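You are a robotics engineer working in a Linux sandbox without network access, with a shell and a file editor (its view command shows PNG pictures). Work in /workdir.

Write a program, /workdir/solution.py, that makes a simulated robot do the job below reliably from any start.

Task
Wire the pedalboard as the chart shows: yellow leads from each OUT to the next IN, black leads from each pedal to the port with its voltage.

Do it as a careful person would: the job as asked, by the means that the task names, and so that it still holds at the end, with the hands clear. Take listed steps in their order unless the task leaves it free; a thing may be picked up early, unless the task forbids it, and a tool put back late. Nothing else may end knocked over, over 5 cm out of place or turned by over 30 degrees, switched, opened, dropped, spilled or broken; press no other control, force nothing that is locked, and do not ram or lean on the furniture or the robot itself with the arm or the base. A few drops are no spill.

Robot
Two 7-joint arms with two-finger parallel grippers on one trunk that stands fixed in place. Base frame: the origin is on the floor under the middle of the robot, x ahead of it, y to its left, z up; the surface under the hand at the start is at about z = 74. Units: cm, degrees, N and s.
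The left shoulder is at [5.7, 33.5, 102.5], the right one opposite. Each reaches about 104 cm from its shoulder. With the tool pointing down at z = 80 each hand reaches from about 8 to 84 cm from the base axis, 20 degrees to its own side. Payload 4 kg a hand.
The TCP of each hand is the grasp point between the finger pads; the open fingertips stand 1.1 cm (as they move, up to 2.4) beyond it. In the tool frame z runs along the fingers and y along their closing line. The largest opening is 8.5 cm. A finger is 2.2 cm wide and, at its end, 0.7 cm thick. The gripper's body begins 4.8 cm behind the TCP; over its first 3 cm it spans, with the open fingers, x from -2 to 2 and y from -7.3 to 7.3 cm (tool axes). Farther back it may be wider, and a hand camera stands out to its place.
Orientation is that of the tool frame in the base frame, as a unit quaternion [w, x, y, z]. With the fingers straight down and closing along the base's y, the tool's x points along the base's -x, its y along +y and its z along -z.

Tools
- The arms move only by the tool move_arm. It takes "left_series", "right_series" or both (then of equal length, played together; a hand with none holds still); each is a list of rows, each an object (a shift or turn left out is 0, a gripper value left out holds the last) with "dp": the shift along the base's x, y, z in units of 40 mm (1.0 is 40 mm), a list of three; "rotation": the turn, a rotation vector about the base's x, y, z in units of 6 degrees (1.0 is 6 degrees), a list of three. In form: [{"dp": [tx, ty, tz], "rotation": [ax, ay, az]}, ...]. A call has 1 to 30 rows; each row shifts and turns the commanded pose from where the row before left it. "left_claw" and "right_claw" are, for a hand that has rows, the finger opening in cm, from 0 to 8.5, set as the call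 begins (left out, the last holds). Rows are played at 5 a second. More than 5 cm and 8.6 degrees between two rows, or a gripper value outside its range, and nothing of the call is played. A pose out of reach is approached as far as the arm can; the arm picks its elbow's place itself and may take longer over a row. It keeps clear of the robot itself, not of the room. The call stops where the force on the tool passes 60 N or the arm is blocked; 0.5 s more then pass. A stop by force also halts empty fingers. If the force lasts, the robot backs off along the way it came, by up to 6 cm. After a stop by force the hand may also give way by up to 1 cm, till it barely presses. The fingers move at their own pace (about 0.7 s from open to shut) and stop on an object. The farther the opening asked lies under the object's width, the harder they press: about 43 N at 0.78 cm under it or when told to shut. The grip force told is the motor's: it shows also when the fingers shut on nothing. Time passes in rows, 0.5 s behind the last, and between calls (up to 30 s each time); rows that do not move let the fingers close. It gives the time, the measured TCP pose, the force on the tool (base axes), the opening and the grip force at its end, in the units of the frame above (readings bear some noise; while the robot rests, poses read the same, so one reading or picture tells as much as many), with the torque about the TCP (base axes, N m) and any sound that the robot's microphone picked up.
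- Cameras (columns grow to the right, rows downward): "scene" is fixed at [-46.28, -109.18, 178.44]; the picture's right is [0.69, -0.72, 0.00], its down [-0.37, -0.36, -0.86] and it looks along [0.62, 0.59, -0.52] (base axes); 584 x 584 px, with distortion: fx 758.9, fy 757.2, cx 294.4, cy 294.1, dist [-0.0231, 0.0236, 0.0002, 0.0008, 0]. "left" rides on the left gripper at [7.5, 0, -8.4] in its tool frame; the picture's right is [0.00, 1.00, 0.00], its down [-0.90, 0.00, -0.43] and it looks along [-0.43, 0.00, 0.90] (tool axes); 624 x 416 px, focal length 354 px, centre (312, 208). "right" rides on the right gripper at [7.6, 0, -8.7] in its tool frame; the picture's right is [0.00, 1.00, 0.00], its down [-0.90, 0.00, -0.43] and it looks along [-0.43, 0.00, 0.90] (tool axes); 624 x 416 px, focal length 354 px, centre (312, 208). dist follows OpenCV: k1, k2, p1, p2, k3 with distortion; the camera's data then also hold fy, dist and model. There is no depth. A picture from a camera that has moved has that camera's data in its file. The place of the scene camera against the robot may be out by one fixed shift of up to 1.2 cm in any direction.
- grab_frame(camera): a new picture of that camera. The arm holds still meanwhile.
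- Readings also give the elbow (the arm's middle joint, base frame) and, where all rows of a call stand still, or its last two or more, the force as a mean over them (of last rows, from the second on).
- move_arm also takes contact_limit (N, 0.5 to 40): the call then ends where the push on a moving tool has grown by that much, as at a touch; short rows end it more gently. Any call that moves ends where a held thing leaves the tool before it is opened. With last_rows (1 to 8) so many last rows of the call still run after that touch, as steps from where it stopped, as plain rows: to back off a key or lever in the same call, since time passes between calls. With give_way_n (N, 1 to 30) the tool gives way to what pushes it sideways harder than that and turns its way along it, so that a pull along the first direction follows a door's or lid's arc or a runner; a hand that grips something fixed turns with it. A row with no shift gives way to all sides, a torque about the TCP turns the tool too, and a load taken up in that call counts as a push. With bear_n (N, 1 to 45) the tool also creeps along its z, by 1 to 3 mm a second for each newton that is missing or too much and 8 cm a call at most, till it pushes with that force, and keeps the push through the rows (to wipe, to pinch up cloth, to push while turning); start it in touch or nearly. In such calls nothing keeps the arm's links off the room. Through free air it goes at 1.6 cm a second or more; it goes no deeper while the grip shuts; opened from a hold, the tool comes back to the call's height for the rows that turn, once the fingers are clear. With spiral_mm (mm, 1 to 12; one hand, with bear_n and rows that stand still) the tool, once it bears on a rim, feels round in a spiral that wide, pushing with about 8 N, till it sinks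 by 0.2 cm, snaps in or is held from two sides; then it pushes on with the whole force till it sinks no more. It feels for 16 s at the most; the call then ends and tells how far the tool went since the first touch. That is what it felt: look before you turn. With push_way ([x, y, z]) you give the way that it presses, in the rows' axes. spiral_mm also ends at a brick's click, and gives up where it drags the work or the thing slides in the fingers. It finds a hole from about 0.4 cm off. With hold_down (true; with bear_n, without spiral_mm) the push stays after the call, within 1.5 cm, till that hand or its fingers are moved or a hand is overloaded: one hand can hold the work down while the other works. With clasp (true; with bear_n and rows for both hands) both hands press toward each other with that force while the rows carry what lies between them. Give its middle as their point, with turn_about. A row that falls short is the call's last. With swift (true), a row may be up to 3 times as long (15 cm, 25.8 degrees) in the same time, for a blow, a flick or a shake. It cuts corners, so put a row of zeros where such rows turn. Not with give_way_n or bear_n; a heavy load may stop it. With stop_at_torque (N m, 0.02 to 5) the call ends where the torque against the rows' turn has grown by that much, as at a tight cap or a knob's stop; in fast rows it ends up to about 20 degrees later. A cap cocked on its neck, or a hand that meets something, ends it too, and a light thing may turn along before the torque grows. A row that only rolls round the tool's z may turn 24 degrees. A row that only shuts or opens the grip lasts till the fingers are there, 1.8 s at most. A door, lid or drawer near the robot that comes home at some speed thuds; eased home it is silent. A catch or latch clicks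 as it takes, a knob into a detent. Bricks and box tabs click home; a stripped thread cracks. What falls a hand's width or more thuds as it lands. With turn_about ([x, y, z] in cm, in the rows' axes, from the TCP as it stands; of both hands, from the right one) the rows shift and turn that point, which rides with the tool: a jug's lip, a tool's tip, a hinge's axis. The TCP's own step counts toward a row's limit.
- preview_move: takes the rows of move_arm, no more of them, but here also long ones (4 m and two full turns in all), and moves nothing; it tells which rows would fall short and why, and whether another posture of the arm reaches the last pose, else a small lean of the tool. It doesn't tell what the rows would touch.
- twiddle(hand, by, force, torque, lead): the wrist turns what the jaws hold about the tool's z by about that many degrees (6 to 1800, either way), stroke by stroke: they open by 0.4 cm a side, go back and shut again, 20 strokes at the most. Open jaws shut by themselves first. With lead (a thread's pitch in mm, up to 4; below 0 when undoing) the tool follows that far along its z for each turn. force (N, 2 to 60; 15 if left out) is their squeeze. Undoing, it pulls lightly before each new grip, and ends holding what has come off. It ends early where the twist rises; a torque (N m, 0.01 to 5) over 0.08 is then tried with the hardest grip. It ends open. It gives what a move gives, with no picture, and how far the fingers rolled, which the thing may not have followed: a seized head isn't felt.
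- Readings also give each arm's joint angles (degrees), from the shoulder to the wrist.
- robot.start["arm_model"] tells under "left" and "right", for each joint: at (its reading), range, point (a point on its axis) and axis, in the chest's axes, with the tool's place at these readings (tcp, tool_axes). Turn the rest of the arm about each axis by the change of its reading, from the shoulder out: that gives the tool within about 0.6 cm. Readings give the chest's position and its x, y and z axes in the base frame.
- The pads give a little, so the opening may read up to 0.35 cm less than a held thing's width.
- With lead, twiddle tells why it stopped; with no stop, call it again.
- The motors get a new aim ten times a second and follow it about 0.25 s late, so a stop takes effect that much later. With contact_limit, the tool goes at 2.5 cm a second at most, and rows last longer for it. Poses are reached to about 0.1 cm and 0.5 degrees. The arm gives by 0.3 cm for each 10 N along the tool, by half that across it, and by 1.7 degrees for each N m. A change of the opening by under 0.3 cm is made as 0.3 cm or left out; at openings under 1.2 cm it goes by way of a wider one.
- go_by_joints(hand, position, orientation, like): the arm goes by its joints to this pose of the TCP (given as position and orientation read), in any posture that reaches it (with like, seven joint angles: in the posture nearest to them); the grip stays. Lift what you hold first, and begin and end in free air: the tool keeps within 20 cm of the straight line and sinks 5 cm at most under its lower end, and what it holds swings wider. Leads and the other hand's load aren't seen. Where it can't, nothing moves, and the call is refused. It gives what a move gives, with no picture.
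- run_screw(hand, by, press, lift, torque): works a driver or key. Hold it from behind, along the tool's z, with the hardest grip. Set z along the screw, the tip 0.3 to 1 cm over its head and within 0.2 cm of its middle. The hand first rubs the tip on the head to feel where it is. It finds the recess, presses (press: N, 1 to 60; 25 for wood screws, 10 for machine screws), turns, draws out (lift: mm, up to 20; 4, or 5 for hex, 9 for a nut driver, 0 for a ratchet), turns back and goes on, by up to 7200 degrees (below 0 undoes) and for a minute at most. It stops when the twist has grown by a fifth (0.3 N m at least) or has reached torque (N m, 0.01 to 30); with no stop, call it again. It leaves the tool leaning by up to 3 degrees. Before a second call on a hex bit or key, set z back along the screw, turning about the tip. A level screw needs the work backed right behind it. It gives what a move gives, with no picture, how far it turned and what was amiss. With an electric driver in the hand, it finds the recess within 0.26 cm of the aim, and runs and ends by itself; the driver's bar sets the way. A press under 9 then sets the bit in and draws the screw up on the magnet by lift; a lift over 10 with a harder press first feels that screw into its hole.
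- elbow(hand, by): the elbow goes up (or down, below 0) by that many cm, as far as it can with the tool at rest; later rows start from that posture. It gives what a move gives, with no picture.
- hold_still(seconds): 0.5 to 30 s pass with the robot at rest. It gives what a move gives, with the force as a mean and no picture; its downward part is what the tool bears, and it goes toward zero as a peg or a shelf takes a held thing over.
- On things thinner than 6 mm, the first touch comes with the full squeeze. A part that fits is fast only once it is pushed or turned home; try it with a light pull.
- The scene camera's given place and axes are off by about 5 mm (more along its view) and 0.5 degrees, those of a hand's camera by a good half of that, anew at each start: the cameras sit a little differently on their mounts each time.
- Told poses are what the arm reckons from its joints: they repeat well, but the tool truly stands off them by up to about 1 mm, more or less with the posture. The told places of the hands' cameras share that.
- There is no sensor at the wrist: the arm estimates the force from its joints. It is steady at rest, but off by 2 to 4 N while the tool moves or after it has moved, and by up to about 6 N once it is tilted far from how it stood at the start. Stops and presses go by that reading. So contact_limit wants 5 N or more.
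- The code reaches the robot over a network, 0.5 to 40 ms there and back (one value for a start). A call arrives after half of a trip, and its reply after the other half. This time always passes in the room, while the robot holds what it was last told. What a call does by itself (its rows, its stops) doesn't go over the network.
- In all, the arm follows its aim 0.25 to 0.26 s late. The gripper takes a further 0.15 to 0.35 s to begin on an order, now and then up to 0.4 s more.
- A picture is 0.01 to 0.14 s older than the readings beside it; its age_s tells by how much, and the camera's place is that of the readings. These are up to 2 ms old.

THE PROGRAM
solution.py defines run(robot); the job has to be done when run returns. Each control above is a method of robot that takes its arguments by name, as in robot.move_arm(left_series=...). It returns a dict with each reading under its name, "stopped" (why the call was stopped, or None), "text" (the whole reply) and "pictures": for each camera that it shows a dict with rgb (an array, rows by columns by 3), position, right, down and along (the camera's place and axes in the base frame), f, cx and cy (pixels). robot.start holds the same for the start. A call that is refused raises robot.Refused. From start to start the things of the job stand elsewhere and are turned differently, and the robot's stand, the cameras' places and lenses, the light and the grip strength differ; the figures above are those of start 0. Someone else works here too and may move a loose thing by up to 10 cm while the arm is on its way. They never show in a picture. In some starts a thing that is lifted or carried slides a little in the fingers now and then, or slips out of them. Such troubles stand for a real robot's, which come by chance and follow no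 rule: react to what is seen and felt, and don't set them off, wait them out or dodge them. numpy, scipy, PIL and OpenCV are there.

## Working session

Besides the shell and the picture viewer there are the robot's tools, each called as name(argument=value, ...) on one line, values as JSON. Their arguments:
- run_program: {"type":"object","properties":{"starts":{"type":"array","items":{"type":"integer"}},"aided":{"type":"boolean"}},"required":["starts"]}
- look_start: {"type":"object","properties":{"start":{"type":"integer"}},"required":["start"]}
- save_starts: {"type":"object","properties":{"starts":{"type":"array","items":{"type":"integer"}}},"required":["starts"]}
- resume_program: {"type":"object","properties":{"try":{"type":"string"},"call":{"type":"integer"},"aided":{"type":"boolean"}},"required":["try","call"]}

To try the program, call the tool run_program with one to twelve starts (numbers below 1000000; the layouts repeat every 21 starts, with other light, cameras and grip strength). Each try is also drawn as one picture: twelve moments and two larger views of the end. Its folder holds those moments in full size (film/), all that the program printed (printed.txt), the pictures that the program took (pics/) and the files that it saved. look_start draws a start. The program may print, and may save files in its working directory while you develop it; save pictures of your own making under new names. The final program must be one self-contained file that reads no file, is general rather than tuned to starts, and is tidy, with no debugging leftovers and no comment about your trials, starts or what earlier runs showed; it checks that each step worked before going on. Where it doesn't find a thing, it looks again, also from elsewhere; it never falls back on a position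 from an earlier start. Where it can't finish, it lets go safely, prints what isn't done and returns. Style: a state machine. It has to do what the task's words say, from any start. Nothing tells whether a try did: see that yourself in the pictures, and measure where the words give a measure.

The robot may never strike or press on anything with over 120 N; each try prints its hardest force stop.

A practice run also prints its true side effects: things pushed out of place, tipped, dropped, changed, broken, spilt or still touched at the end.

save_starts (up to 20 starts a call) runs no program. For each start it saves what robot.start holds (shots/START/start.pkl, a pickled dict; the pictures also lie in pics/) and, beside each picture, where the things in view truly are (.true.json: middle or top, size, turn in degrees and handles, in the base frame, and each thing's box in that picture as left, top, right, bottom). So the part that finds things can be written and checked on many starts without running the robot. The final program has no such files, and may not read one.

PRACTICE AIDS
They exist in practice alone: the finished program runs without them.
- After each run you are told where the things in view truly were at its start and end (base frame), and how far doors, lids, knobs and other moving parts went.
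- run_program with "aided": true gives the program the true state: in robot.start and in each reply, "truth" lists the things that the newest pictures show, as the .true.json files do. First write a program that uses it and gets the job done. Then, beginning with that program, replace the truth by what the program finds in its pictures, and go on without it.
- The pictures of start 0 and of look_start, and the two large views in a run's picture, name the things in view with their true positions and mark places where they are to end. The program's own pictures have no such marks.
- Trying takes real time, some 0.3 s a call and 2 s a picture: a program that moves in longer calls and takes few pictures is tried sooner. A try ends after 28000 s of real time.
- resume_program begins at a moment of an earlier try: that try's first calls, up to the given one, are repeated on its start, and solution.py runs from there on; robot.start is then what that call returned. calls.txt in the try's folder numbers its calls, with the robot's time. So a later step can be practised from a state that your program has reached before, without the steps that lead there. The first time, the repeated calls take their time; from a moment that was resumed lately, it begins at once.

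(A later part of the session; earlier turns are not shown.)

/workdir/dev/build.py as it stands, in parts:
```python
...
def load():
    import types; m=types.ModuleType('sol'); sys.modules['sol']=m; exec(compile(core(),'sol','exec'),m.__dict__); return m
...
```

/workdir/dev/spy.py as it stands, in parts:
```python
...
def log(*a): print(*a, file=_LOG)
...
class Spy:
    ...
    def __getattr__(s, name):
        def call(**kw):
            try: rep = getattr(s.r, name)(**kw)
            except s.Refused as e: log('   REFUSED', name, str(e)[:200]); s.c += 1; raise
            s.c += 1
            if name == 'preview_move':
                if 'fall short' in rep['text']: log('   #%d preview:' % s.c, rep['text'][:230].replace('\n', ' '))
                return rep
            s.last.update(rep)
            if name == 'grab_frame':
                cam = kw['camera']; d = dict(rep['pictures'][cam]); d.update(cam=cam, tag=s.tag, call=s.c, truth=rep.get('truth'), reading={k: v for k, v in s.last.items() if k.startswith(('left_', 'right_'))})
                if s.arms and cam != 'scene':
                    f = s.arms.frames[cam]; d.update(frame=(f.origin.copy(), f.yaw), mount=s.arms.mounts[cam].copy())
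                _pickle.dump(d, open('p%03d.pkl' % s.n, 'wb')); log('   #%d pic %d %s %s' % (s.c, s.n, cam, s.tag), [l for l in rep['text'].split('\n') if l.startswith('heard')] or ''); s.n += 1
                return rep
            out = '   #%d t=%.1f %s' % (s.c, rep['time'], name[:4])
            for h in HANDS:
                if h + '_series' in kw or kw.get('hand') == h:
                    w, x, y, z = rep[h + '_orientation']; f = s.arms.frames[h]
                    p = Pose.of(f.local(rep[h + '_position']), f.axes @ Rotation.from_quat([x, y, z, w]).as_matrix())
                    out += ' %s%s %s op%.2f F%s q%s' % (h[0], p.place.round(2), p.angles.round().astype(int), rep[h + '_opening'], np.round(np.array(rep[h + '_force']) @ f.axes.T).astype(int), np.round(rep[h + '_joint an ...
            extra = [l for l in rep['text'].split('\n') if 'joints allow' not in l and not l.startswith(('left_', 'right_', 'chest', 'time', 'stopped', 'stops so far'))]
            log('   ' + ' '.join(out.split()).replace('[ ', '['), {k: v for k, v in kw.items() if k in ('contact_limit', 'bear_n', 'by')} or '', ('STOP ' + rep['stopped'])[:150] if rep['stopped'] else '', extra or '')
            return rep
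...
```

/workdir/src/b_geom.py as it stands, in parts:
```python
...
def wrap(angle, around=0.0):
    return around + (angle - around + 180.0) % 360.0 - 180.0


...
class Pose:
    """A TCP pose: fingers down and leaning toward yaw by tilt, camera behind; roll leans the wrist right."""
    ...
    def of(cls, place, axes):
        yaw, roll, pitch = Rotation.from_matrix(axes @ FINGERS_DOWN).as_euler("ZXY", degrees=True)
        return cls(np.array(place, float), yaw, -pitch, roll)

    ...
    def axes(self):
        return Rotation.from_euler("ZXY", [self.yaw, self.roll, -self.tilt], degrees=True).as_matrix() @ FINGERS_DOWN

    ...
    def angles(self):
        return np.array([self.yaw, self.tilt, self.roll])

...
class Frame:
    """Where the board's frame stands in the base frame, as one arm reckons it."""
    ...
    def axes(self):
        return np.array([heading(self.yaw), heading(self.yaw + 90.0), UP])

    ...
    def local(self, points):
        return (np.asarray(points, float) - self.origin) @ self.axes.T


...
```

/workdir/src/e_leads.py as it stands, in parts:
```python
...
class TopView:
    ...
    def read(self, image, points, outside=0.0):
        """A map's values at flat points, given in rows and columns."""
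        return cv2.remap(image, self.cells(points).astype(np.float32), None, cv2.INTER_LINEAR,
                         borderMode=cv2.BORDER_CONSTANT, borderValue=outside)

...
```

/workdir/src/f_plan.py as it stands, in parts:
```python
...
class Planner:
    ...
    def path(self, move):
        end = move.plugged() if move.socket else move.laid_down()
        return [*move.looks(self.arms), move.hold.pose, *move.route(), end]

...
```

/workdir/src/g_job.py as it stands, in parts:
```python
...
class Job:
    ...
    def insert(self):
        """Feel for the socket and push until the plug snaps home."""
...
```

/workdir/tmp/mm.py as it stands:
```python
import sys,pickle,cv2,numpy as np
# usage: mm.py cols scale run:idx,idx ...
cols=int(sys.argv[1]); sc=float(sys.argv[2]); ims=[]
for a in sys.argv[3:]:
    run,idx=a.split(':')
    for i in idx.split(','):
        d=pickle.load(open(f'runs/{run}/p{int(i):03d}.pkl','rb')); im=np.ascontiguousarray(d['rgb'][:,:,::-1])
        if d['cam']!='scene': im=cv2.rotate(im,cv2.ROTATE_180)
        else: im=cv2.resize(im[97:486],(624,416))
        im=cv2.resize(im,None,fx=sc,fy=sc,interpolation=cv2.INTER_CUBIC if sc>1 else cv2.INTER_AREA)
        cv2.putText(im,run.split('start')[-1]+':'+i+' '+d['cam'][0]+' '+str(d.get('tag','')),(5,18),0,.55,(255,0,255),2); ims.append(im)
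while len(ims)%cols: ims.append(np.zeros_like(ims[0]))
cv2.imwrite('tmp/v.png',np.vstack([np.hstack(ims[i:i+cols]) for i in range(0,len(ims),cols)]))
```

```bash
cd /workdir && cat > tmp/lg.py <<'E'
import sys,re
# lg.py run [brief|ins|from-to move]
run=sys.argv[1]; mode=sys.argv[2] if len(sys.argv)>2 else 'brief'
L=open(f'/workdir/runs/{run}/log.txt').read().split('\n')
def clean(l,q=False):
    l=re.sub(r'"(left|right) joints allow[^"]*",? ?','',l).replace('[]','').replace('the commanded pose','cmd').replace('the force on the tool changed by as much as was asked','touch')
    l=re.sub(r'; cmd.*?(\[|$)',r' \1',l)
    l=l.replace("'contact_limit'",'cl').replace("'bear_n'",'bear').replace('it sank and bears again, or is held from two sides','sank').replace(' move ',' ').replace('   #','#')
    return (l if q else re.sub(r' q\[[^]]*\]','',l))[:250].rstrip()
if mode=='brief':
    for i,l in enumerate(L):
        if l.startswith('MOVE'): print(clean(l).split(' (')[0].replace('turn0 ','').replace('turn-0 ','').replace('roll0 ','')+(' '+l[l.rfind('('):] if '-> lay' in l else ''))
        elif l.startswith(('Trace','TIME','NOTE')) or 'SETBACK' in l or 'ok=False' in l or 'REFUSED' in l or 'pop' in l or ('STOP' in l and 'contact_limit' not in l and 'bear_n' not in l): print('    ',clean(l)[:170])
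elif mode=='ins':
    for l in L:
        if l.startswith('MOVE'): mv=l
        if l.startswith('   seen'): seen=l; first=True
        if 'bear_n' in l:
            if first: print(mv.split(' (')[0][:14],mv.split('-> ')[1].split(' (')[0],seen.split('(')[1]); first=False
            print('   ',clean(l)[:200])
else:
    a,b=(map(int,mode.split('-'))) if '-' in mode else (int(mode),)*2; on=False
    for l in L:
        if l.startswith('MOVE'): on=a<=int(l.split()[1])<=b
        if on and not(' -> ' in l and 'cpu' in l and 'SETBACK' not in l): print(clean(l,len(sys.argv)>3))
E
for s in 4 9 6 1; do echo == $s; python3 tmp/lg.py 009_start$s brief; done; python3 tmp/lg.py 009_start4 ins
```

```text
== 4
MOVE 1 right black Plug(-12.37 -49.43 0.55 y-102 p0 m0.92) tilt0 -> lay (-15 -54 y-107)
MOVE 2 right black Plug(-4.53 -45.41 0.55 y-82 p0 m0.93) tilt0 -> lay (-7 -55 y-88)
MOVE 3 right yellow Plug(-11.45 6.51 0.70 y-91 p0 m0.98) tilt0 -> lay (-12 -57 y-90)
MOVE 4 left yellow Plug(-6.96 6.98 0.70 y-97 p0 m0.98) tilt28 -> green IN
     INSERT -> CARRY cpu 0.1 SETBACK
MOVE 5 right yellow Plug(-10.98 -6.02 0.70 y-19 p0 m0.98) tilt12 -> green IN
MOVE 6 left yellow Plug(-14.32 15.78 0.70 y111 p0 m0.97) tilt12 -> blue OUT
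MOVE 7 left yellow Plug(-19.78 5.13 0.70 y-96 p0 m0.97) tilt12 -> blue IN
MOVE 8 left yellow Plug(-17.86 39.40 0.70 y95 p0 m0.98) tilt12 -> red OUT
MOVE 9 left black Plug(-16.08 -5.49 0.55 y92 p0 m0.93) tilt0 -> lay (-16 6 y92)
MOVE 10 left black Plug(-16.67 6.42 0.55 y92 p0 m0.93) tilt12 -> red 9V
     TIME LIMIT
== 9
MOVE 1 right black Plug(-6.13 -42.73 0.55 y-90 p0 m0.93) tilt0 -> lay (-16 -53 y-103)
MOVE 2 right yellow Plug(-7.64 5.01 0.70 y-99 p0 m0.98) tilt-12 -> lay (-18 -57 y-95)
MOVE 3 left yellow Plug(-12.33 4.55 0.70 y-92 p0 m0.98) tilt12 -> green IN
MOVE 4 left yellow Piece(-12.98 2.61 0.27 y120 p0 m1.00) tilt0 turn-180 -> lay (-10 3 y88)
MOVE 5 left yellow Plug(-10.41 15.56 0.70 y75 p0 m0.98) tilt12 -> blue OUT
     INSERT -> CARRY cpu 0.1 SETBACK
MOVE 6 left yellow Plug(-12.50 14.15 0.70 y64 p0 m0.91) tilt-34 -> lay (-10 18 y91)
MOVE 7 left yellow Plug(-11.22 15.54 0.70 y67 p0 m0.98) tilt20 -> blue OUT
MOVE 8 left yellow Plug(-14.62 10.23 0.70 y-85 p0 m0.98) tilt12 -> blue IN
MOVE 9 left yellow Plug(-17.39 41.98 0.70 y94 p0 m0.97) tilt12 -> red OUT
     INSERT -> CARRY cpu 0.1 SETBACK
     TIME LIMIT
== 6
MOVE 1 left black Plug(-6.84 -38.83 0.55 y-91 p0 m0.95) tilt-44 turn180 -> lay (-12 -42 y-98)
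MOVE 2 left yellow Piece(-11.17 20.94 0.27 y-94 p0 m1.00) tilt24 -> lay (-16 -37 y-92)
MOVE 3 left yellow Piece(-2.80 46.27 0.27 y-92 p0 m1.00) tilt0 -> lay (-7 45 y-90)
MOVE 4 left yellow Piece(-5.23 31.29 0.27 y-82 p0 m1.00) tilt0 -> lay (-7 28 y-90)
MOVE 5 left yellow Plug(-6.55 14.09 0.70 y-85 p0 m0.98) tilt12 -> green IN
     INSERT -> CARRY cpu 0.1 SETBACK
MOVE 6 left yellow Piece(-13.06 14.19 0.27 y-90 p0 m1.00) tilt0 -> lay (-11 1 y-84)
MOVE 7 left yellow Plug(-12.86 26.55 0.70 y88 p0 m0.98) tilt12 -> blue OUT
     LOOK -> LET_GO cpu 0.2 SETBACK
MOVE 8 left yellow Plug(-12.82 26.53 0.70 y88 p0 m0.98) tilt20 -> blue OUT
     CARRY -> LET_GO cpu 0.0 SETBACK
MOVE 9 left yellow Plug(-14.08 -3.43 0.70 y-79 p0 m0.98) tilt0 roll-12 -> lay (-10 -4 y-86)
MOVE 10 left yellow Plug(-9.53 -4.09 0.70 y-87 p0 m0.98) tilt20 -> green IN
MOVE 11 left yellow Plug(-15.18 24.58 0.70 y84 p0 m0.98) tilt20 -> blue OUT
MOVE 12 left yellow Plug(-19.17 20.33 0.70 y-105 p0 m0.99) tilt0 -> lay (-15 18 y-89)
MOVE 13 left yellow Plug(-14.77 18.30 0.70 y-88 p0 m0.98) tilt12 -> blue IN
     TIME LIMIT
== 1
MOVE 1 right black Plug(-15.92 -49.61 0.55 y-111 p0 m0.93) tilt0 -> lay (-15 -54 y-104)
MOVE 2 left yellow Plug(-3.78 39.17 0.70 y73 p0 m0.98) tilt0 -> lay (-12 53 y99)
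MOVE 3 right black Plug(-15.86 -41.80 0.55 y-87 p0 m0.93) tilt0 -> lay (-8 -54 y-85)
MOVE 4 right yellow Plug(-9.12 5.21 0.70 y-82 p0 m0.98) tilt12 -> green IN
     #93 t=156.6 r[-6.59 -11.96 6.42] [0 11 0] op0.00 F[0 -2 3]  STOP stopped in row 3 (right hand): the held thing left the tool
     INSERT -> LET_GO cpu 0.1 SETBACK
     S4 edges [-21.   56.5 -62.9] ok=False
MOVE 5 right yellow Piece(-7.98 -13.33 0.27 y-36 p0 m1.00) tilt0 -> lay (-14 -54 y-88)
     #113 t=196.4 r[-8.59 -12.78 7.35] [-64 -1 10] op0.32 F[6 10 -9]  STOP stopped in row 9 (right hand): the arm was blocked
     CARRY -> LET_GO cpu 0.0 SETBACK
     S5 edges [-21.   56.5 -62.9] ok=False
MOVE 4 left ye green IN -6.86 6.88 0.70 y-98 p0 m0.98)
    #90 t=139.9 l[-3.45 -11.76 6.22] [1 25 1] op1.40 F[0 -2 0] {bear: 18.0} STOP stopped in row 3 (left hand): sank ['the left tool went since the first touch: [0.89, -0.05, 0.03]']
    #91 t=141.0 l[-3.37 -11.83 6.2 ] [1 24 2] op1.40 F[-24 10 4] {bear: 24.0}
    #94 t=161.6 l[-4.94 -11.49 6.07] [0 27 2] op1.40 F[-7 -4 -2] {bear: 18.0}  ['the left tool went since the first touch: [0.53, 0.36, -0.31]']
    #95 t=162.7 l[-3.09 -11.04 6.8 ] [0 28 1] op1.35 F[1 -1 4] {bear: 24.0}
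    #98 t=170.1 l[-2.62 -12.05 6.33] [0 27 1] op1.33 F[-2 -1 4] {bear: 18.0} STOP stopped in row 3 (left hand): sank ['the left tool went since the first touch: [1.2, -0.25, 0.5]']
    #99 t=171.3 l[-2.53 -12.41 6.2 ] [0 26 1] op1.33 F[-24 9 5] {bear: 24.0}
MOVE 5 right y green IN -11.06 -6.12 0.70 y-19 p0 m0.98)
    #123 t=212.6 r[-3.15 -11.58 6.16] [0 10 0] op1.40 F[-2 -1 -1] {bear: 18.0} STOP stopped in row 3 (right hand): sank ['the right tool went since the first touch: [0.9, 0.03, 0.03]']
    #124 t=213.7 r[-2.35 -11.59 6.16] [0 10 0] op1.40 F[-10 -3 3] {bear: 24.0}
    #127 t=220.2 r[-3.31 -11.51 6.27] [0 8 -1] op1.35 F[-4 -2 -1] {bear: 18.0} STOP stopped in row 3 (right hand): sank ['the right tool went since the first touch: [1.68, 0.01, 0.05]']
    #128 t=221.3 r[-3.04 -11.52 6.23] [0 7 -1] op1.35 F[-19 -5 4] {bear: 24.0}
    #131 t=232.3 r[-1.93 -11.57 6.24] [0 5 -1] op1.35 F[-1 -2 0] {bear: 18.0} STOP stopped in row 3 (right hand): sank ['the right tool went since the first touch: [3.21, 0.06, 0.64]', 'heard: snap']
MOVE 6 left ye blue OUT -14.45 15.79 0.70 y111 p0 m0.98)
    #152 t=262.7 l[-1.81 9.75 6.13] [0 9 0] op1.40 F[0 -1 0] {bear: 18.0} STOP stopped in row 3 (left hand): sank ['the left tool went since the first touch: [1.92, 0.01, 0.09]', 'heard: snap']
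MOVE 7 left ye blue IN -19.64 5.02 0.70 y-97 p0 m0.97)
    #173 t=292.2 l[-1.65 15.99 6.19] [0 5 0] op1.40 F[-1 -2 -1] {bear: 18.0} STOP stopped in row 3 (left hand): sank ['the left tool went since the first touch: [2.09, 0.0, 0.13]', 'heard: snap']
MOVE 8 left ye red OUT -17.95 39.38 0.70 y95 p0 m0.98)
    #194 t=320.9 l[-3.02 21.76 6.14] [0 11 0] op1.35 F[-1 -3 0] {bear: 18.0} STOP stopped in row 3 (left hand): sank ['the left tool went since the first touch: [0.87, 0.0, 0.07]']
    #195 t=322.0 l[-2.22 21.77 6.11] [0 11 0] op1.35 F[-9 0 0] {bear: 24.0}
    #198 t=329.5 l[-3.14 21.74 6.22] [0 8 0] op1.35 F[-4 0 -1] {bear: 18.0} STOP stopped in row 3 (left hand): sank ['the left tool went since the first touch: [1.56, -0.02, 0.1]']
    #199 t=330.6 l[-2.81 21.72 6.18] [0 7 1] op1.35 F[-17 2 1] {bear: 24.0}
    #202 t=339.8 l[-1.75 21.72 6.16] [0 6 2] op1.35 F[0 -1 0] {bear: 18.0} STOP stopped in row 3 (left hand): sank ['the left tool went since the first touch: [3.15, -0.04, 0.58]', 'heard: snap']
MOVE 10 left b red 9V -16.69 6.16 0.76 y93 p1 m0.93)
    #240 t=391.4 l[-1.97 24.85 6.16] [0 8 0] op1.12 F[-1 -1 1] {bear: 18.0} STOP stopped in row 3 (left hand): sank ['the left tool went since the first touch: [0.89, 0.0, 0.05]', 'heard: snap']
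```

```bash
cd /workdir && cat > tmp/t_hand.py <<'E'
import sys; sys.path.insert(0,'tmp')
from dat import *
from scipy.spatial.transform import Rotation
for run in sys.argv[1:]:
    for f in sorted(glob.glob(f'runs/{run}/p[0-9]*.pkl')):
        d=pickle.load(open(f,'rb'))
        if d['tag'] not in('INSERT','CARRY'): continue
        h=d['cam']; F=S.Frame(*d['frame']); w,x,y,z=d['reading'][h+'_orientation']
        P=S.Pose.of(F.local(d['reading'][h+'_position']),F.axes@Rotation.from_quat([x,y,z,w]).as_matrix())
        T=[t for t in d['truth'] or [] if 'plug' in t['name']]
        if not T: print(f,'none'); continue
        t=min(T,key=lambda t:np.linalg.norm(F.local(t['centre'])-P.place))
        print(run[-2:],f[-8:-4],d['tag'],h[0],P.place,P.angles.round(1),'| plug',F.local(t['centre']),round(S.wrap(t['yaw']+90-F.yaw),1),t['tilt'], 'loc',(F.local(t['centre'])-P.place)@P.axes)
E
python3 tmp/t_hand.py 009_start4 009_start9 009_start6 009_start1; python3 - <<'E'
import pickle
d=pickle.load(open('/workdir/runs/009_start1/p031.pkl','rb'))
for t in d['truth']: print(t)
E
```

```text
t4 p030 CARRY l [-6.74  8.14  2.76] [-97.3  27.9   0.2] | plug [-7.    5.93  0.67] 82.0 90 loc [-0.99  0.01  2.89]
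t4 p031 INSERT l [ -7.27 -11.65   5.98] [-0.2 27.9 -0.1] | plug [ -5.09 -11.67   3.87] 179.0 90 loc [-0.94 -0.01  2.88]
t4 p036 CARRY r [-11.71  -5.9    2.72] [-19.2  12.1   0.3] | plug [-10.07  -6.41   0.75] 161.1 90 loc [-1.27  0.05  2.29]
t4 p037 INSERT r [ -6.61 -11.61   5.96] [-0.  11.8 -0.2] | plug [ -4.86 -11.6    4.05] -179.9 90 loc [-1.32  0.02  2.23]
t4 p043 CARRY l [-14.22  15.18   2.65] [111.1  11.9  -0.1] | plug [-14.81  16.62   0.67] 111.0 90 loc [-1.11  0.04  2.26]
t4 p044 INSERT l [-6.7   9.7   6.04] [ 0.1 12.2  0.3] | plug [-5.11  9.73  4.07] 1.0 90 loc [-1.14  0.02  2.26]
t4 p050 CARRY l [-19.49   5.63   2.61] [-96.7  12.1  -0.2] | plug [-19.7    4.02   0.67] 83.0 90 loc [-1.18 -0.01  2.24]
t4 p051 INSERT l [-6.64 16.06  6.  ] [ 0.1 12.   0.6] | plug [-5.01 16.03  4.07] -180.0 90 loc [-1.19 -0.05  2.23]
t4 p057 CARRY l [-17.85  38.72   2.64] [95.2 12.3 -0.1] | plug [-18.03  40.32   0.67] 96.0 90 loc [-1.15  0.04  2.27]
t4 p058 INSERT l [-6.77 21.74  6.04] [ 0.1 11.8  0.2] | plug [-5.11 21.73  4.07] 1.0 90 loc [-1.22 -0.02  2.27]
t4 p068 CARRY l [-16.65   5.54   2.67] [93.  13.4 -0.1] | plug [-16.7    6.42   0.57] 93.0 90 loc [-0.37  0.01  2.25]
t4 p069 INSERT l [-4.54 24.88  5.93] [-0.1 12.   0.1] | plug [-3.72 24.83  3.77] 1.0 89 loc [-0.35 -0.05  2.28]
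t9 p030 CARRY l [-12.39   5.39   2.64] [-92.2  12.    0.2] | plug [-12.42   3.62   0.67] 88.1 90 loc [-1.32  0.03  2.3 ]
t9 p031 INSERT l [-6.73 -9.18  6.05] [-0.  12.2 -0.3] | plug [-4.99 -9.16  4.07] -179.9 90 loc [-1.28  0.03  2.3 ]
t9 p043 CARRY l [-10.49  15.1    2.71] [74.3 12.1 -0.1] | plug [-10.05  16.62   0.67] 74.1 90 loc [-1.12 -0.02  2.33]
t9 p044 INSERT l [-6.72 12.23  5.93] [ 0.1 11.7  0. ] | plug [-5.14 12.24  3.87] 0.1 90 loc [-1.13 -0.    2.34]
t9 p057 CARRY l [-11.53  14.86   2.72] [67.2 20.  -0.1] | plug [-10.85  16.62   0.67] 67.1 90 loc [-1.08  0.05  2.57]
t9 p058 INSERT l [-7.03 12.25  6.04] [-0.1 19.9  0. ] | plug [-5.14 12.24  3.97] 0.1 90 loc [-1.07 -0.01  2.59]
t9 p064 CARRY l [-14.66  11.     2.65] [-85.6  12.1   0.3] | plug [-14.53   9.21   0.67] 94.1 90 loc [-1.34 -0.01  2.31]
t9 p065 INSERT l [-6.68 18.38  5.99] [ 0.  11.9  0.1] | plug [-4.85 18.34  3.97] -179.9 90 loc [-1.37 -0.05  2.35]
t9 p075 CARRY l [-17.44  41.5    2.64] [94.1 11.9 -0.1] | plug [-17.51  43.01   0.67] 94.1 90 loc [-1.07 -0.03  2.24]
t9 p076 INSERT l [-6.76 24.03  5.94] [-0.1 12.   0.3] | plug [-5.17 24.04  3.97] 0.1 90 loc [-1.14 -0.    2.26]
t6 p032 CARRY l [-6.59 14.58  2.6 ] [-84.8  12.1  -0. ] | plug [-6.46 13.09  0.66] -84.9 90 loc [-1.05 -0.01  2.21]
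t6 p033 INSERT l [-6.69  0.64  5.94] [-0.  12.1 -0.2] | plug [-5.31  0.65  3.96] 0.1 90 loc [-0.93  0.01  2.23]
t6 p045 CARRY l [-12.72  25.62   2.67] [88.1 20.1 -0.2] | plug [-12.7   27.79   0.66] 88.1 90 loc [-1.35  0.06  2.63]
t6 p054 CARRY l [-9.51 -3.2   2.68] [-87.3  20.1  -0.1] | plug [-9.48 -4.94  0.66] 93.1 90 loc [-0.94 -0.05  2.49]
t6 p055 INSERT l [-7.11  0.68  6.06] [ 0.1 20.1  0.1] | plug [-5.38  0.72  4.06] -179.9 90 loc [-0.93  0.04  2.47]
t6 p061 CARRY l [-15.27  23.69   2.68] [84.7 20.  -0. ] | plug [-15.1   25.81   0.66] 84.1 90 loc [-1.31  0.03  2.63]
t6 p062 INSERT l [-6.91 21.99  6.04] [ 0.2 19.9  0.2] | plug [-4.77 22.    3.96] 0.1 90 loc [-1.3   0.    2.68]
t6 p072 CARRY l [-14.72  18.85   2.63] [-89.   12.1  -0. ] | plug [-14.74  17.4    0.66] 91.1 90 loc [-1.   -0.04  2.23]
t6 p073 INSERT l [-6.76 28.22  5.98] [-0.  11.8 -0. ] | plug [-5.34 28.23  3.96] -179.9 89 loc [-0.97  0.    2.27]
t1 p030 CARRY r [-9.36  5.9   2.71] [-81.5   7.5   0.1] | plug [-9.04  4.29  0.8 ] 98.2 90 loc [-1.38  0.08  2.11]
t1 p031 INSERT r [ -6.63 -11.69   5.84] [-0.3 11.9 -0.1] | plug [ -4.88 -11.7    4.  ] 179.2 94 loc [-1.33 -0.    2.16]
{'name': 'patch lead', 'centre': [68.3, 5.5, 74.4], 'corners': [[69.0, 19.5, 74.7], [67.3, -8.4, 74.7], [67.3, -8.4, 74.7], [69.0, 19.5, 74.7]], 'top_z': 74.7}
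{'name': 'patch plug', 'centre': [69.2, 22.9, 74.7], 'size': [1.4, 1.4, 7.1], 'yaw': -3.0, 'tilt': 90, 'foot_top_z': [73.8, 75.5]}
{'name': 'patch plug', 'centre': [66.9, -11.7, 74.7], 'size': [1.4, 1.4, 7.1], 'yaw': -8.0, 'tilt': 90, 'foot_top_z': [73.8, 75.5]}
{'name': 'patch lead', 'centre': [62.5, 30.3, 74.4], 'corners': [[60.3, 44.2, 74.7], [60.3, 44.2, 74.7], [64.1, 16.4, 74.7], [64.1, 16.4, 74.7]], 'top_z': 74.7}
{'name': 'patch plug', 'centre': [59.7, 47.5, 74.7], 'size': [1.4, 1.4, 7.1], 'yaw': 11.0, 'tilt': 90, 'foot_top_z': [74.0, 75.4]}
{'name': 'patch plug', 'centre': [64.4, 13.1, 74.7], 'size': [1.4, 1.4, 7.1], 'yaw': 5.0, 'tilt': 90, 'foot_top_z': [74.0, 75.4]}
{'name': 'patch lead', 'centre': [54.3, -8.7, 75.4], 'corners': [[52.3, 4.2, 74.7], [52.3, 4.2, 74.7], [59.7, -17.6, 77.2], [62.5, -17.9, 77.7]], 'top_z': 77.7}
{'name': 'patch plug', 'centre': [52.8, 7.5, 74.7], 'size': [1.4, 1.4, 7.1], 'yaw': -8.0, 'tilt': 90, 'foot_top_z': [73.9, 75.5]}
{'name': 'patch plug', 'centre': [65.8, -18.0, 77.9], 'size': [1.4, 1.4, 7.1], 'yaw': 89.0, 'tilt': 94, 'foot_top_z': [77.0, 78.9]}
{'name': 'power lead', 'centre': [59.6, -42.3, 74.3], 'corners': [[63.5, -26.7, 74.5], [56.0, -58.1, 74.5], [56.0, -58.1, 74.5], [63.5, -26.7, 74.5]], 'top_z': 74.5}
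{'name': 'power plug', 'centre': [64.3, -24.5, 74.6], 'size': [1.1, 1.1, 5.0], 'yaw': -20.0, 'tilt': 90, 'foot_top_z': [74.0, 75.1]}
{'name': 'power plug', 'centre': [55.4, -60.4, 74.6], 'size': [1.1, 1.1, 5.0], 'yaw': -15.0, 'tilt': 90, 'foot_top_z': [74.0, 75.1]}
{'name': 'power lead', 'centre': [58.5, -29.3, 74.4], 'corners': [[56.4, -13.2, 74.5], [56.4, -13.2, 74.5], [61.0, -45.3, 74.5], [61.0, -45.3, 74.5]], 'top_z': 74.6}
{'name': 'power plug', 'centre': [56.3, -10.9, 74.6], 'size': [1.1, 1.1, 5.0], 'yaw': 3.0, 'tilt': 90, 'foot_top_z': [73.9, 75.2]}
{'name': 'power plug', 'centre': [61.4, -47.6, 74.6], 'size': [1.1, 1.1, 5.0], 'yaw': 10.0, 'tilt': 90, 'foot_top_z': [73.9, 75.2]}
{'name': 'power lead', 'centre': [60.9, -42.1, 74.4], 'corners': [[58.7, -26.0, 74.5], [58.7, -26.0, 74.5], [63.0, -58.2, 74.5], [63.0, -58.2, 74.5]], 'top_z': 74.6}
```

```bash
cd /workdir && python3 tmp/lg.py 009_start9 ins; python3 tmp/lg.py 009_start6 ins; python3 tmp/lg.py 009_start1 4;  python3 tmp/lg.py 009_start6 7-8
```

```text
MOVE 3 left ye green IN -12.38 4.70 0.70 y-92 p0 m0.98)
    #79 t=126.4 l[-1.97 -9.21 6.19] [0 6 -1] op1.41 F[-2 -2 -1] {bear: 18.0} STOP stopped in row 3 (left hand): sank ['the left tool went since the first touch: [2.09, 0.0, 0.17]', 'heard: snap']
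MOVE 5 left ye blue OUT -10.29 15.74 0.70 y74 p0 m0.99)
    #118 t=179.3 l[-3.06 12.17 6.19] [0 11 0] op1.37 F[-2 -3 -1] {bear: 18.0} STOP stopped in row 3 (left hand): sank ['the left tool went since the first touch: [0.83, -0.02, 0.04]']
    #119 t=180.4 l[-2.32 12.16 6.16] [0 10 0] op1.37 F[-11 -1 2] {bear: 24.0}
    #122 t=186.9 l[-3.14 12.15 6.21] [0 9 0] op1.37 F[-2 0 -2] {bear: 18.0} STOP stopped in row 3 (left hand): sank ['the left tool went since the first touch: [1.88, -0.07, -0.15]']
    #123 t=188.0 l[-2.38 12.13 6.16] [0 9 0] op1.37 F[-10 0 1] {bear: 24.0}
    #126 t=196.9 l[-2.89 12.14 6.19] [0 8 0] op1.37 F[-2 -1 -1] {bear: 18.0} STOP stopped in row 3 (left hand): sank ['the left tool went since the first touch: [2.14, 0.02, 0.64]']
    #127 t=198.0 l[-2.17 12.15 6.15] [0 7 1] op1.37 F[-10 1 2] {bear: 24.0}
MOVE 7 left ye blue OUT -11.16 15.81 0.70 y67 p0 m0.98)
    #171 t=270.3 l[-2.24 12.14 6.19] [0 16 0] op1.37 F[-1 -2 0] {bear: 18.0} STOP stopped in row 3 (left hand): sank ['the left tool went since the first touch: [1.98, -0.04, 0.09]', 'heard: snap']
MOVE 8 left ye blue IN -14.67 10.34 0.70 y-85 p0 m0.98)
    #192 t=297.3 l[-3.06 18.44 6.11] [-1 9 -1] op1.41 F[2 -2 0] {bear: 18.0} STOP stopped in row 3 (left hand): sank ['the left tool went since the first touch: [1.08, 0.03, 0.0]']
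    #193 t=298.4 l[-2.49 18.41 6.14] [0 8 -1] op1.41 F[-13 -2 5] {bear: 24.0}
    #196 t=311.9 l[-1.99 18.38 6.36] [0 4 -1] op1.41 F[-2 -3 -2] {bear: 18.0} STOP stopped in row 3 (left hand): sank ['the left tool went since the first touch: [3.31, -0.03, -0.06]', 'heard: snap']
MOVE 9 left ye red OUT -17.41 42.12 0.70 y94 p0 m0.98)
    #223 t=354.2 l[-3.12 24.18 6.14] [0 11 0] op1.37 F[-4 -3 0] {bear: 18.0} STOP stopped in row 3 (left hand): sank ['the left tool went since the first touch: [0.78, 0.01, 0.08]']
    #224 t=355.3 l[-2.5 24.2 6.1] [0 10 0] op1.37 F[-12 -1 2] {bear: 24.0}
    #227 t=363.4 l[-3.28 24.2 6.21] [0 9 0] op1.37 F[-4 -2 -1] {bear: 18.0} STOP stopped in row 3 (left hand): sank ['the left tool went since the first touch: [1.77, 0.0, -0.27]']
    #228 t=364.6 l[-2.91 24.17 6.14] [0 8 0] op1.37 F[-17 -1 2] {bear: 24.0}
    #231 t=372.1 l[-2.91 24.14 6.15] [0 8 0] op1.37 F[-3 -3 -1] {bear: 18.0} STOP stopped in row 3 (left hand): sank ['the left tool went since the first touch: [2.04, 0.0, 0.46]']
    #232 t=373.2 l[-2.29 24.17 6.13] [0 7 0] op1.37 F[-9 0 3] {bear: 24.0}
MOVE 5 left ye green IN -6.58 14.00 0.70 y-85 p0 m0.98)
    #104 t=165.9 l[-2.86 0.72 6.12] [0 9 2] op1.41 F[1 -2 -2] {bear: 18.0} STOP stopped in row 3 (left hand): sank ['the left tool went since the first touch: [0.7, 0.64, 0.08]']
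    #105 t=167.1 l[-2. 0.67 6.13] [0 9 2] op1.41 F[-8 3 1] {bear: 24.0}
    #108 t=177.8 l[-2.84 0.74 6.2 ] [0 10 1] op1.37 F[-1 -1 -3] {bear: 18.0} STOP stopped in row 3 (left hand): sank ['the left tool went since the first touch: [1.29, 1.59, -0.31]']
    #109 t=178.9 l[-1.96 0.72 6.12] [0 9 1] op1.37 F[-9 1 -1] {bear: 24.0}
    #112 t=188.3 l[-2.78 0.72 6.17] [0 8 1] op1.37 F[1 -2 -1] {bear: 18.0} STOP stopped in row 3 (left hand): sank ['the left tool went since the first touch: [1.4, 1.53, 0.62]']
    #113 t=189.4 l[-1.84 0.7 6.13] [0 8 2] op1.37 F[-9 2 1] {bear: 24.0}
MOVE 10 left y green IN -9.46 -4.15 0.70 y-87 p0 m0.98)
    #193 t=316.5 l[-2.01 0.73 6.2 ] [0 14 2] op1.37 F[1 0 -1] {bear: 18.0} STOP stopped in row 3 (left hand): sank ['the left tool went since the first touch: [1.53, 1.52, 0.13]', 'heard: snap']
MOVE 11 left y blue OUT -15.13 24.59 0.70 y85 p0 m0.98)
    #215 t=356.3 l[-2.52 22.14 6.15] [0 16 2] op1.37 F[-1 0 -2] {bear: 18.0} STOP stopped in row 3 (left hand): sank ['the left tool went since the first touch: [1.49, 1.46, 0.05]', 'heard: snap']
MOVE 13 left y blue IN -14.82 18.21 0.70 y-89 p0 m0.98)
    #252 t=413.3 l[-1.53 28.35 6.33] [0 3 1] op1.41 F[1 -1 -1] {bear: 18.0} STOP stopped in row 3 (left hand): sank ['the left tool went since the first touch: [1.69, 1.7, 0.3]', 'heard: snap']
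MOVE 4 right yellow Plug(-9.12 5.21 0.70 y-82 p0 m0.98) tilt12 turn0 roll0 -> green IN (-14 -5 y-90) (-14 -5 y-90) (-8 -12 y0) (-6 -12 y0)
#78 t=121.4 l[-29.07 50.31 36.15] [0 5 0] op2.20 F[0 1 0] r[-16.48 7.11 15.38] [-82 12 0] op2.24 F[0 -1 1]
#79 pic 28 right LOOK
#80 t=122.7 l[-29.06 50.28 36.15] [1 5 0] op2.20 F[0 0 1] r[-9.54 6.93 9.53] [-82 12 0] op2.24 F[-2 0 0]
#81 pic 29 right LOOK
   seen Plug(-9.32 5.39 0.82 y-82 p-4 m0.98)
#82 t=124.1 r[-9.34 5.77 4.26] [-82 8 0] op2.24 F[0 0 0]
#83 t=127.0 r[-9.33 5.87 2.58] [-82 8 0] op2.28 F[-1 -1 1] {cl: 6.0} STOP stopped in row 11 (right hand): touch
#84 t=127.8 r[-9.36 5.9 2.7 ] [-82 7 0] op2.24 F[0 0 -1]
#85 t=128.9 r[-9.36 5.9 2.71] [-82 7 0] op1.40 F[0 0 0]
#86 pic 30 right CARRY
#87 t=133.5 r[-6.63 -11.69 5.84] [0 12 0] op1.40 F[-1 1 -1]
#88 pic 31 right INSERT
#89 t=134.4 r[-5.74 -11.79 5.74] [0 12 0] op1.40 F[-1 1 -2]
#90 t=152.4 r[-3.79 -11.92 6.25] [2 7 0] op1.40 F[-14 0 -1] {bear: 18.0}  ['the right tool went since the first touch: [0.49, -0.13, 0.46]']
#91 t=153.5 r[-3.23 -11.9 6.11] [2 7 0] op1.40 F[-14 0 -4] {bear: 24.0}
#92 t=155.3 r[-4.05 -11.9 6.52] [2 9 0] op1.36 F[20 6 -10]
#93 t=156.6 r[-6.59 -11.96 6.42] [0 11 0] op0.00 F[0 -2 3]  STOP stopped in row 3 (right hand): the held thing left the tool
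INSERT -> LET_GO cpu 0.1 SETBACK
#94 t=157.7 r[-6.59 -11.96 6.4 ] [0 11 0] op2.20 F[-1 0 1]
#95 t=159.4 r[-8.65 -11.99 15.43] [0 11 0] op2.20 F[0 -1 -1]
#96 t=162.3 l[-25. 18.03 41.02] [0 8 0] op2.20 F[0 -2 -1] r[-24.93 -27.98 41.01] [0 8 0] op2.20 F[0 -1 1]
#97 pic 32 left SURVEY
#98 pic 33 right SURVEY
#99 t=166.7 l[-25. 26.77 40.96] [0 8 0] op2.20 F[0 0 0] r[-24.94 -19.2 41.01] [0 8 0] op2.20 F[-1 1 -1]
#100 pic 34 left SURVEY
#101 pic 35 right SURVEY
#102 t=174.6 l[-25.06 5.98 40.99] [0 8 0] op2.20 F[0 0 0] r[-25.09 -39.88 41.01] [0 8 0] op2.20 F[-1 -1 0]
#103 pic 36 left SURVEY
#104 pic 37 right SURVEY
S4 edges [-21.   56.5 -62.9] ok=False
      yellow Plug(-6.44 20.36 0.70 y-85 p0 m0.97) Plug(-10.97 52.78 0.70 y101 p0 m0.98)
      yellow Plug(-1.53 28.02 0.70 y89 p0 m0.94) Plug(-3.53 -4.51 0.70 y-98 p0 m0.97)
      yellow Plug(-18.47 11.77 0.70 y93 p0 m0.98) Plug(-4.16 -15.82 0.27 y-33 p0 m0.00)
      black Plug(-6.47 -18.16 0.55 y70 p0 m0.94) Plug(-15.23 -53.94 0.55 y-105 p0 m0.93)
      black Plug(-12.29 -17.46 0.55 y95 p0 m0.87) Plug(-7.42 -53.99 0.55 y-84 p0 m0.94)
      black Plug(-9.21 -41.11 0.55 y-81 p0 m0.80) Plug(-13.96 -4.42 0.17 y90 p0 m0.00)
MOVE 7 left yellow Plug(-12.86 26.55 0.70 y88 p0 m0.98) tilt12 turn0 roll0 -> blue OUT (-12 24 y44) (-8 22 y0) (-6 22 y0)
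#139 t=233.6 l[-19.99 23.95 15.45] [88 13 0] op2.36 F[2 0 0] r[-72.17 -42.24 36.28] [-45 5 0] op8.51 F[1 0 0]
#140 pic 40 left LOOK
#141 t=234.9 l[-15.37 24.69 11.6 ] [88 13 -1] op2.36 F[1 0 -1] r[-71.98 -42.1 36.32] [-45 5 0] op8.51 F[0 0 0]   ['left hand out of reach, approached as far as the arm can: row 3 (row 3: joint 1, 5 at its end (1 is at the shoulder); short by 3.3 cm a
LOOK -> LET_GO cpu 0.2 SETBACK
   seen Plug(-12.86 26.55 0.70 y88 p0 m0.98)
#142 t=236.7 l[-17.36 24.68 20.67] [88 12 -1] op2.36 F[1 -3 -1]
#143 t=240.4 l[-25. 30.26 40.91] [0 8 0] op2.36 F[3 -1 -1] r[-30.04 -15.79 41.12] [0 12 0] op8.51 F[1 0 -1]
#144 pic 41 left SURVEY
#145 pic 42 right SURVEY
#146 t=243.9 elbo l[-25. 30.28 40.9 ] [0 8 0] op2.36 F[2 -1 0] {'by': -2.1570166631798213}
S7 edges [-20.8  68.9 -50.7] ok=True
      yellow Plug(-9.87 -5.83 0.70 y-79 p0 m0.98) Plug(-12.82 26.53 0.70 y88 p0 m0.98)
      yellow Plug(-15.11 52.58 0.70 y89 p0 m0.98) Plug(-19.17 20.32 0.70 y-105 p0 m0.98)
      yellow Plug(-17.49 -10.69 0.70 y96 p0 m0.95) Plug(-16.61 -43.19 0.70 y-92 p0 m0.98)
      black Plug(-11.97 -41.88 0.55 y-99 p0 m0.93) Plug(-6.09 -5.37 0.55 y81 p0 m0.95)
      black Plug(-14.41 8.65 0.55 y85 p0 m0.92) Plug(-18.45 -28.21 0.55 y-89 p0 m0.91)
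      black Plug(-17.99 5.64 0.55 y89 p0 m0.94) Plug(-15.26 -31.42 0.55 y-85 p0 m0.80)
MOVE 8 left yellow Plug(-12.82 26.53 0.70 y88 p0 m0.98) tilt20 turn0 roll0 -> blue OUT (-12 24 y44) (-8 22 y0) (-6 22 y0)
#148 t=247.9 l[-20.04 22.23 15.08] [88 20 0] op2.36 F[2 0 -1] r[-71.87 -42.15 36.32] [-45 5 0] op8.51 F[0 0 0]
#149 pic 43 left LOOK
#150 t=249.2 l[-12.89 23.95 9.36] [88 20 0] op2.36 F[2 2 -1] r[-72.12 -42.17 36.25] [-45 5 0] op8.51 F[0 0 0]
#151 pic 44 left LOOK
   seen Plug(-12.76 26.57 0.70 y88 p0 m0.99)
#152 t=250.7 l[-12.85 25.56 4.26] [88 20 0] op2.36 F[1 1 -1]
#153 t=253.7 l[-12.69 25.61 2.61] [88 20 0] op2.36 F[0 0 0] {cl: 6.0} STOP stopped in row 11 (left hand): touch
#154 t=254.5 l[-12.7 25.62 2.71] [88 20 0] op2.36 F[1 0 -1]
#155 t=255.8 l[-12.72 25.62 2.67] [88 20 0] op1.41 F[1 0 0]
#156 pic 45 left CARRY
#157 t=259.8 l[-8.96 22. 8.03] [4 20 0] op1.41 F[0 1 -1]   ['left hand out of reach, approached as far as the arm can: row 14 (row 14: joint 1, 5 at its end (1 is at the shoulder); short by 0.4 cm and 4.0 degrees)', ]
CARRY -> LET_GO cpu 0.0 SETBACK
#158 t=261.0 l[-8.96 22. 8.03] [4 20 0] op2.24 F[0 1 -1]
#159 t=262.7 l[-11.04 22.06 17.04] [4 20 0] op2.28 F[1 0 -1]
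#160 t=266.4 l[-25.04 30.2 41.01] [0 8 0] op2.28 F[0 0 -1] r[-30.08 -15.76 40.98] [0 12 0] op8.51 F[0 0 -1]
#161 pic 46 left SURVEY
#162 pic 47 right SURVEY
#163 t=270.3 elbo l[-25.03 30.21 41. ] [0 8 0] op2.28 F[0 0 -1] {'by': -2.8196865651396013}
S8 edges [-20.8  68.9 -50.7] ok=True
      yellow Plug(-12.33 28.92 0.70 y75 p0 m0.98) Plug(-14.08 -3.43 0.70 y-79 p0 m0.98)
      yellow Plug(-15.14 52.53 0.70 y89 p0 m0.98) Plug(-19.19 20.30 0.70 y-105 p0 m0.98)
      yellow Plug(-16.62 -43.18 0.70 y-92 p0 m0.98) Plug(-17.50 -10.70 0.70 y97 p0 m0.95)
      black Plug(-11.99 -41.89 0.55 y-100 p0 m0.93) Plug(-6.12 -5.39 0.55 y81 p0 m0.95)
      black Plug(-15.26 -31.40 0.55 y-85 p0 m0.79) Plug(-18.00 5.60 0.55 y89 p0 m0.94)
      black Plug(-14.16 8.86 0.55 y88 p0 m0.79) Plug(-18.46 -28.17 0.55 y-90 p0 m0.89)
```

```bash
cd /workdir && python3 tmp/lg.py 009_start9 3 q | head -30; sed -n 70,82p runs/009_start9/calls.txt | cut -c1-150; cat dev/build.py; ls runs/009_start9 | head -20; python3 - <<'E'
import pickle
for i in (28,29):
    d=pickle.load(open('/workdir/runs/009_start1/p%03d.pkl'%i,'rb'))
    print([t for t in d['truth'] if t['name']=='patch plug'])
E
```

```text
MOVE 3 left yellow Plug(-12.33 4.55 0.70 y-92 p0 m0.98) tilt12 turn0 roll0 -> green IN (-14 -2 y-90) (-14 -2 y-90) (-8 -9 y0) (-6 -9 y0)
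#67 t=108.5 l[-19.21 7.76 15.41] [-92 12 0] op2.33 F[-1 -2 0] q[-17 71 -95 90 -113 -83 18] r[-28.79 -44.77 36.02] [0 5 0] op2.29 F[-2 0 0] q[-74 38 -103 90 -140 -94 -26]
#68 pic 28 left LOOK
#69 t=109.8 l[-12.48 6.31 9.38] [-92 12 0] op2.33 F[-1 -2 0] q[-12 78 -90 78 -107 -82 27] r[-28.8 -44.89 36.05] [0 5 0] op2.29 F[-2 0 -1] q[-75 38 -103 90 -140 -94 -26]
#70 pic 29 left LOOK
   seen Plug(-12.38 4.70 0.70 y-92 p0 m0.98)
#71 t=111.2 l[-12.38 5.41 4.33] [-92 12 0] op2.33 F[-1 0 0] q[-11 82 -86 79 -104 -77 26]
#72 t=114.1 l[-12.4 5.36 2.54] [-92 12 0] op2.33 F[-1 1 1] q[-11 83 -86 79 -102 -76 25] {cl: 6.0} STOP stopped in row 11 (left hand): touch
#73 t=114.8 l[-12.39 5.39 2.65] [-92 12 0] op2.33 F[-2 -1 -1] q[-11 83 -86 79 -102 -76 25]
#74 t=115.9 l[-12.39 5.39 2.64] [-92 12 0] op1.41 F[-2 -1 -1] q[-11 83 -86 79 -102 -76 25]
#75 pic 30 left CARRY
#76 t=120.3 l[-6.73 -9.18 6.05] [0 12 0] op1.41 F[-1 -1 -1] q[19 76 -70 51 -103 -78 -67]
#77 pic 31 left INSERT
#78 t=121.3 l[-5.65 -9.06 5.96] [0 12 0] op1.41 F[-1 0 0] q[20 77 -69 47 -103 -79 -64]
#79 t=126.4 l[-1.97 -9.21 6.19] [0 6 -1] op1.41 F[-2 -2 -1] q[27 82 -71 19 -107 -87 -45] {bear: 18.0} STOP stopped in row 3 (left hand): sank ['the left tool went since the first touch: [2.09, 0.0, 0.17]', 'heard: snap']
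#80 t=127.5 l[-1.97 -9.2 6.2 ] [0 6 -1] op2.26 F[-2 -1 -1] q[27 82 -71 19 -107 -87 -45]
#81 t=130.0 l[-3.93 -9.2 15.1 ] [0 6 -1] op2.26 F[-1 -1 -1] q[28 74 -72 19 -108 -94 -45]
#82 t=131.0 l[-3.8 -9.1 15.87] [0 20 0] op2.26 F[1 1 -1] q[20 68 -69 48 -102 -81 -65]
#83 pic 32 left INSPECT
#84 t=133.5 l[-24.98 20.52 40.95] [0 8 0] op2.26 F[-2 -2 0] q[-33 38 -103 78 -133 -103 -58] r[-25.02 -25.45 41.03] [0 8 0] op2.29 F[-2 1 0] q[-41 28 -90 79 -146 -94 -43]
#85 pic 33 left SURVEY
#86 pic 34 right SURVEY
#87 t=137.2 l[-24.91 29.51 41.11] [0 8 0] op2.26 F[-1 -2 1] q[-48 39 -107 80 -135 -103 -47] r[-24.96 -16.46 41.02] [0 8 0] op2.29 F[-2 0 -1] q[-21 28 -81 74 -145 -95 -53]
#88 pic 35 left SURVEY
#89 pic 36 right SURVEY
S3 edges [-21.   58.8 -60.2] ok=True
      yellow Plug(-11.22 -25.61 0.70 y70 p0 m0.96) Plug(-18.05 -57.32 0.70 y-96 p0 m0.97)
      yellow green IN(-1.55 -9.08 4.10 y0 p0 m1.00) Plug(-14.19 16.49 0.70 y77 p0 m0.88)
      yellow Plug(-14.23 10.44 0.70 y-80 p0 m0.91) Plug(-15.77 42.80 0.70 y91 p0 m0.97)
      black Plug(-3.23 -14.40 0.55 y66 p0 m0.91) Plug(-10.60 -50.18 0.55 y-100 p0 m0.92)
70 109.8 s grab_frame
71 111.2 s move_arm
72 114.1 s move_arm
73 114.8 s move_arm
74 115.9 s move_arm
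75 115.9 s grab_frame
76 120.3 s move_arm
77 120.4 s grab_frame
78 121.3 s move_arm
79 126.4 s move_arm
80 127.5 s move_arm
81 130.0 s move_arm
82 131.0 s move_arm
import glob,sys
def core(): return ''.join(open(f).read() for f in sorted(glob.glob('/workdir/src/*.py')))
def load():
    import types; m=types.ModuleType('sol'); sys.modules['sol']=m; exec(compile(core(),'sol','exec'),m.__dict__); return m
if __name__=='__main__':
    open('/workdir/solution.py','w').write(core()+''.join('\n'+open(f).read() for f in sys.argv[1:]))
calls.txt
film
film.png
log.txt
p000.pkl
p001.pkl
p002.pkl
p003.pkl
p004.pkl
p005.pkl
p006.pkl
p007.pkl
p008.pkl
p009.pkl
p010.pkl
p011.pkl
p012.pkl
p013.pkl
p014.pkl
p015.pkl
[{'name': 'patch plug', 'centre': [69.2, 22.9, 74.7], 'size': [1.4, 1.4, 7.1], 'yaw': -3.0, 'tilt': 90, 'foot_top_z': [73.8, 75.5]}, {'name': 'patch plug', 'centre': [66.9, -11.7, 74.7], 'size': [1.4, 1.4, 7.1], 'yaw': -8.0, 'tilt': 90, 'foot_top_z': [73.8, 75.5]}, {'name': 'patch plug', 'centre': [59.7, 47.5, 74.7], 'size': [1.4, 1.4, 7.1], 'yaw': 11.0, 'tilt': 90, 'foot_top_z': [74.0, 75.4]}, {'name': 'patch plug', 'centre': [64.4, 13.1, 74.7], 'size': [1.4, 1.4, 7.1], 'yaw': 5.0, 'tilt': 90, 'foot_top_z': [74.0, 75.4]}, {'name': 'patch plug', 'centre': [57.1, 32.4, 74.7], 'size': [1.4, 1.4, 7.1], 'yaw': 8.0, 'tilt': 90, 'foot_top_z': [74.0, 75.4]}, {'name': 'patch plug', 'centre': [61.7, -2.0, 74.7], 'size': [1.4, 1.4, 7.1], 'yaw': 8.0, 'tilt': 90, 'foot_top_z': [74.0, 75.4]}]
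[{'name': 'patch plug', 'centre': [69.2, 22.9, 74.7], 'size': [1.4, 1.4, 7.1], 'yaw': -3.0, 'tilt': 90, 'foot_top_z': [73.8, 75.5]}, {'name': 'patch plug', 'centre': [66.9, -11.7, 74.7], 'size': [1.4, 1.4, 7.1], 'yaw': -8.0, 'tilt': 90, 'foot_top_z': [73.8, 75.5]}, {'name': 'patch plug', 'centre': [59.7, 47.5, 74.7], 'size': [1.4, 1.4, 7.1], 'yaw': 11.0, 'tilt': 90, 'foot_top_z': [74.0, 75.4]}, {'name': 'patch plug', 'centre': [64.4, 13.1, 74.7], 'size': [1.4, 1.4, 7.1], 'yaw': 5.0, 'tilt': 90, 'foot_top_z': [74.0, 75.4]}, {'name': 'patch plug', 'centre': [57.1, 32.4, 74.7], 'size': [1.4, 1.4, 7.1], 'yaw': 8.0, 'tilt': 90, 'foot_top_z': [74.0, 75.4]}, {'name': 'patch plug', 'centre': [61.7, -2.0, 74.7], 'size': [1.4, 1.4, 7.1], 'yaw': 8.0, 'tilt': 90, 'foot_top_z': [74.0, 75.4]}]
```

```bash
cd /workdir && python3 tmp/mm.py 2 1 009_start1:28,29,30,31
```

```text
(no output)
```

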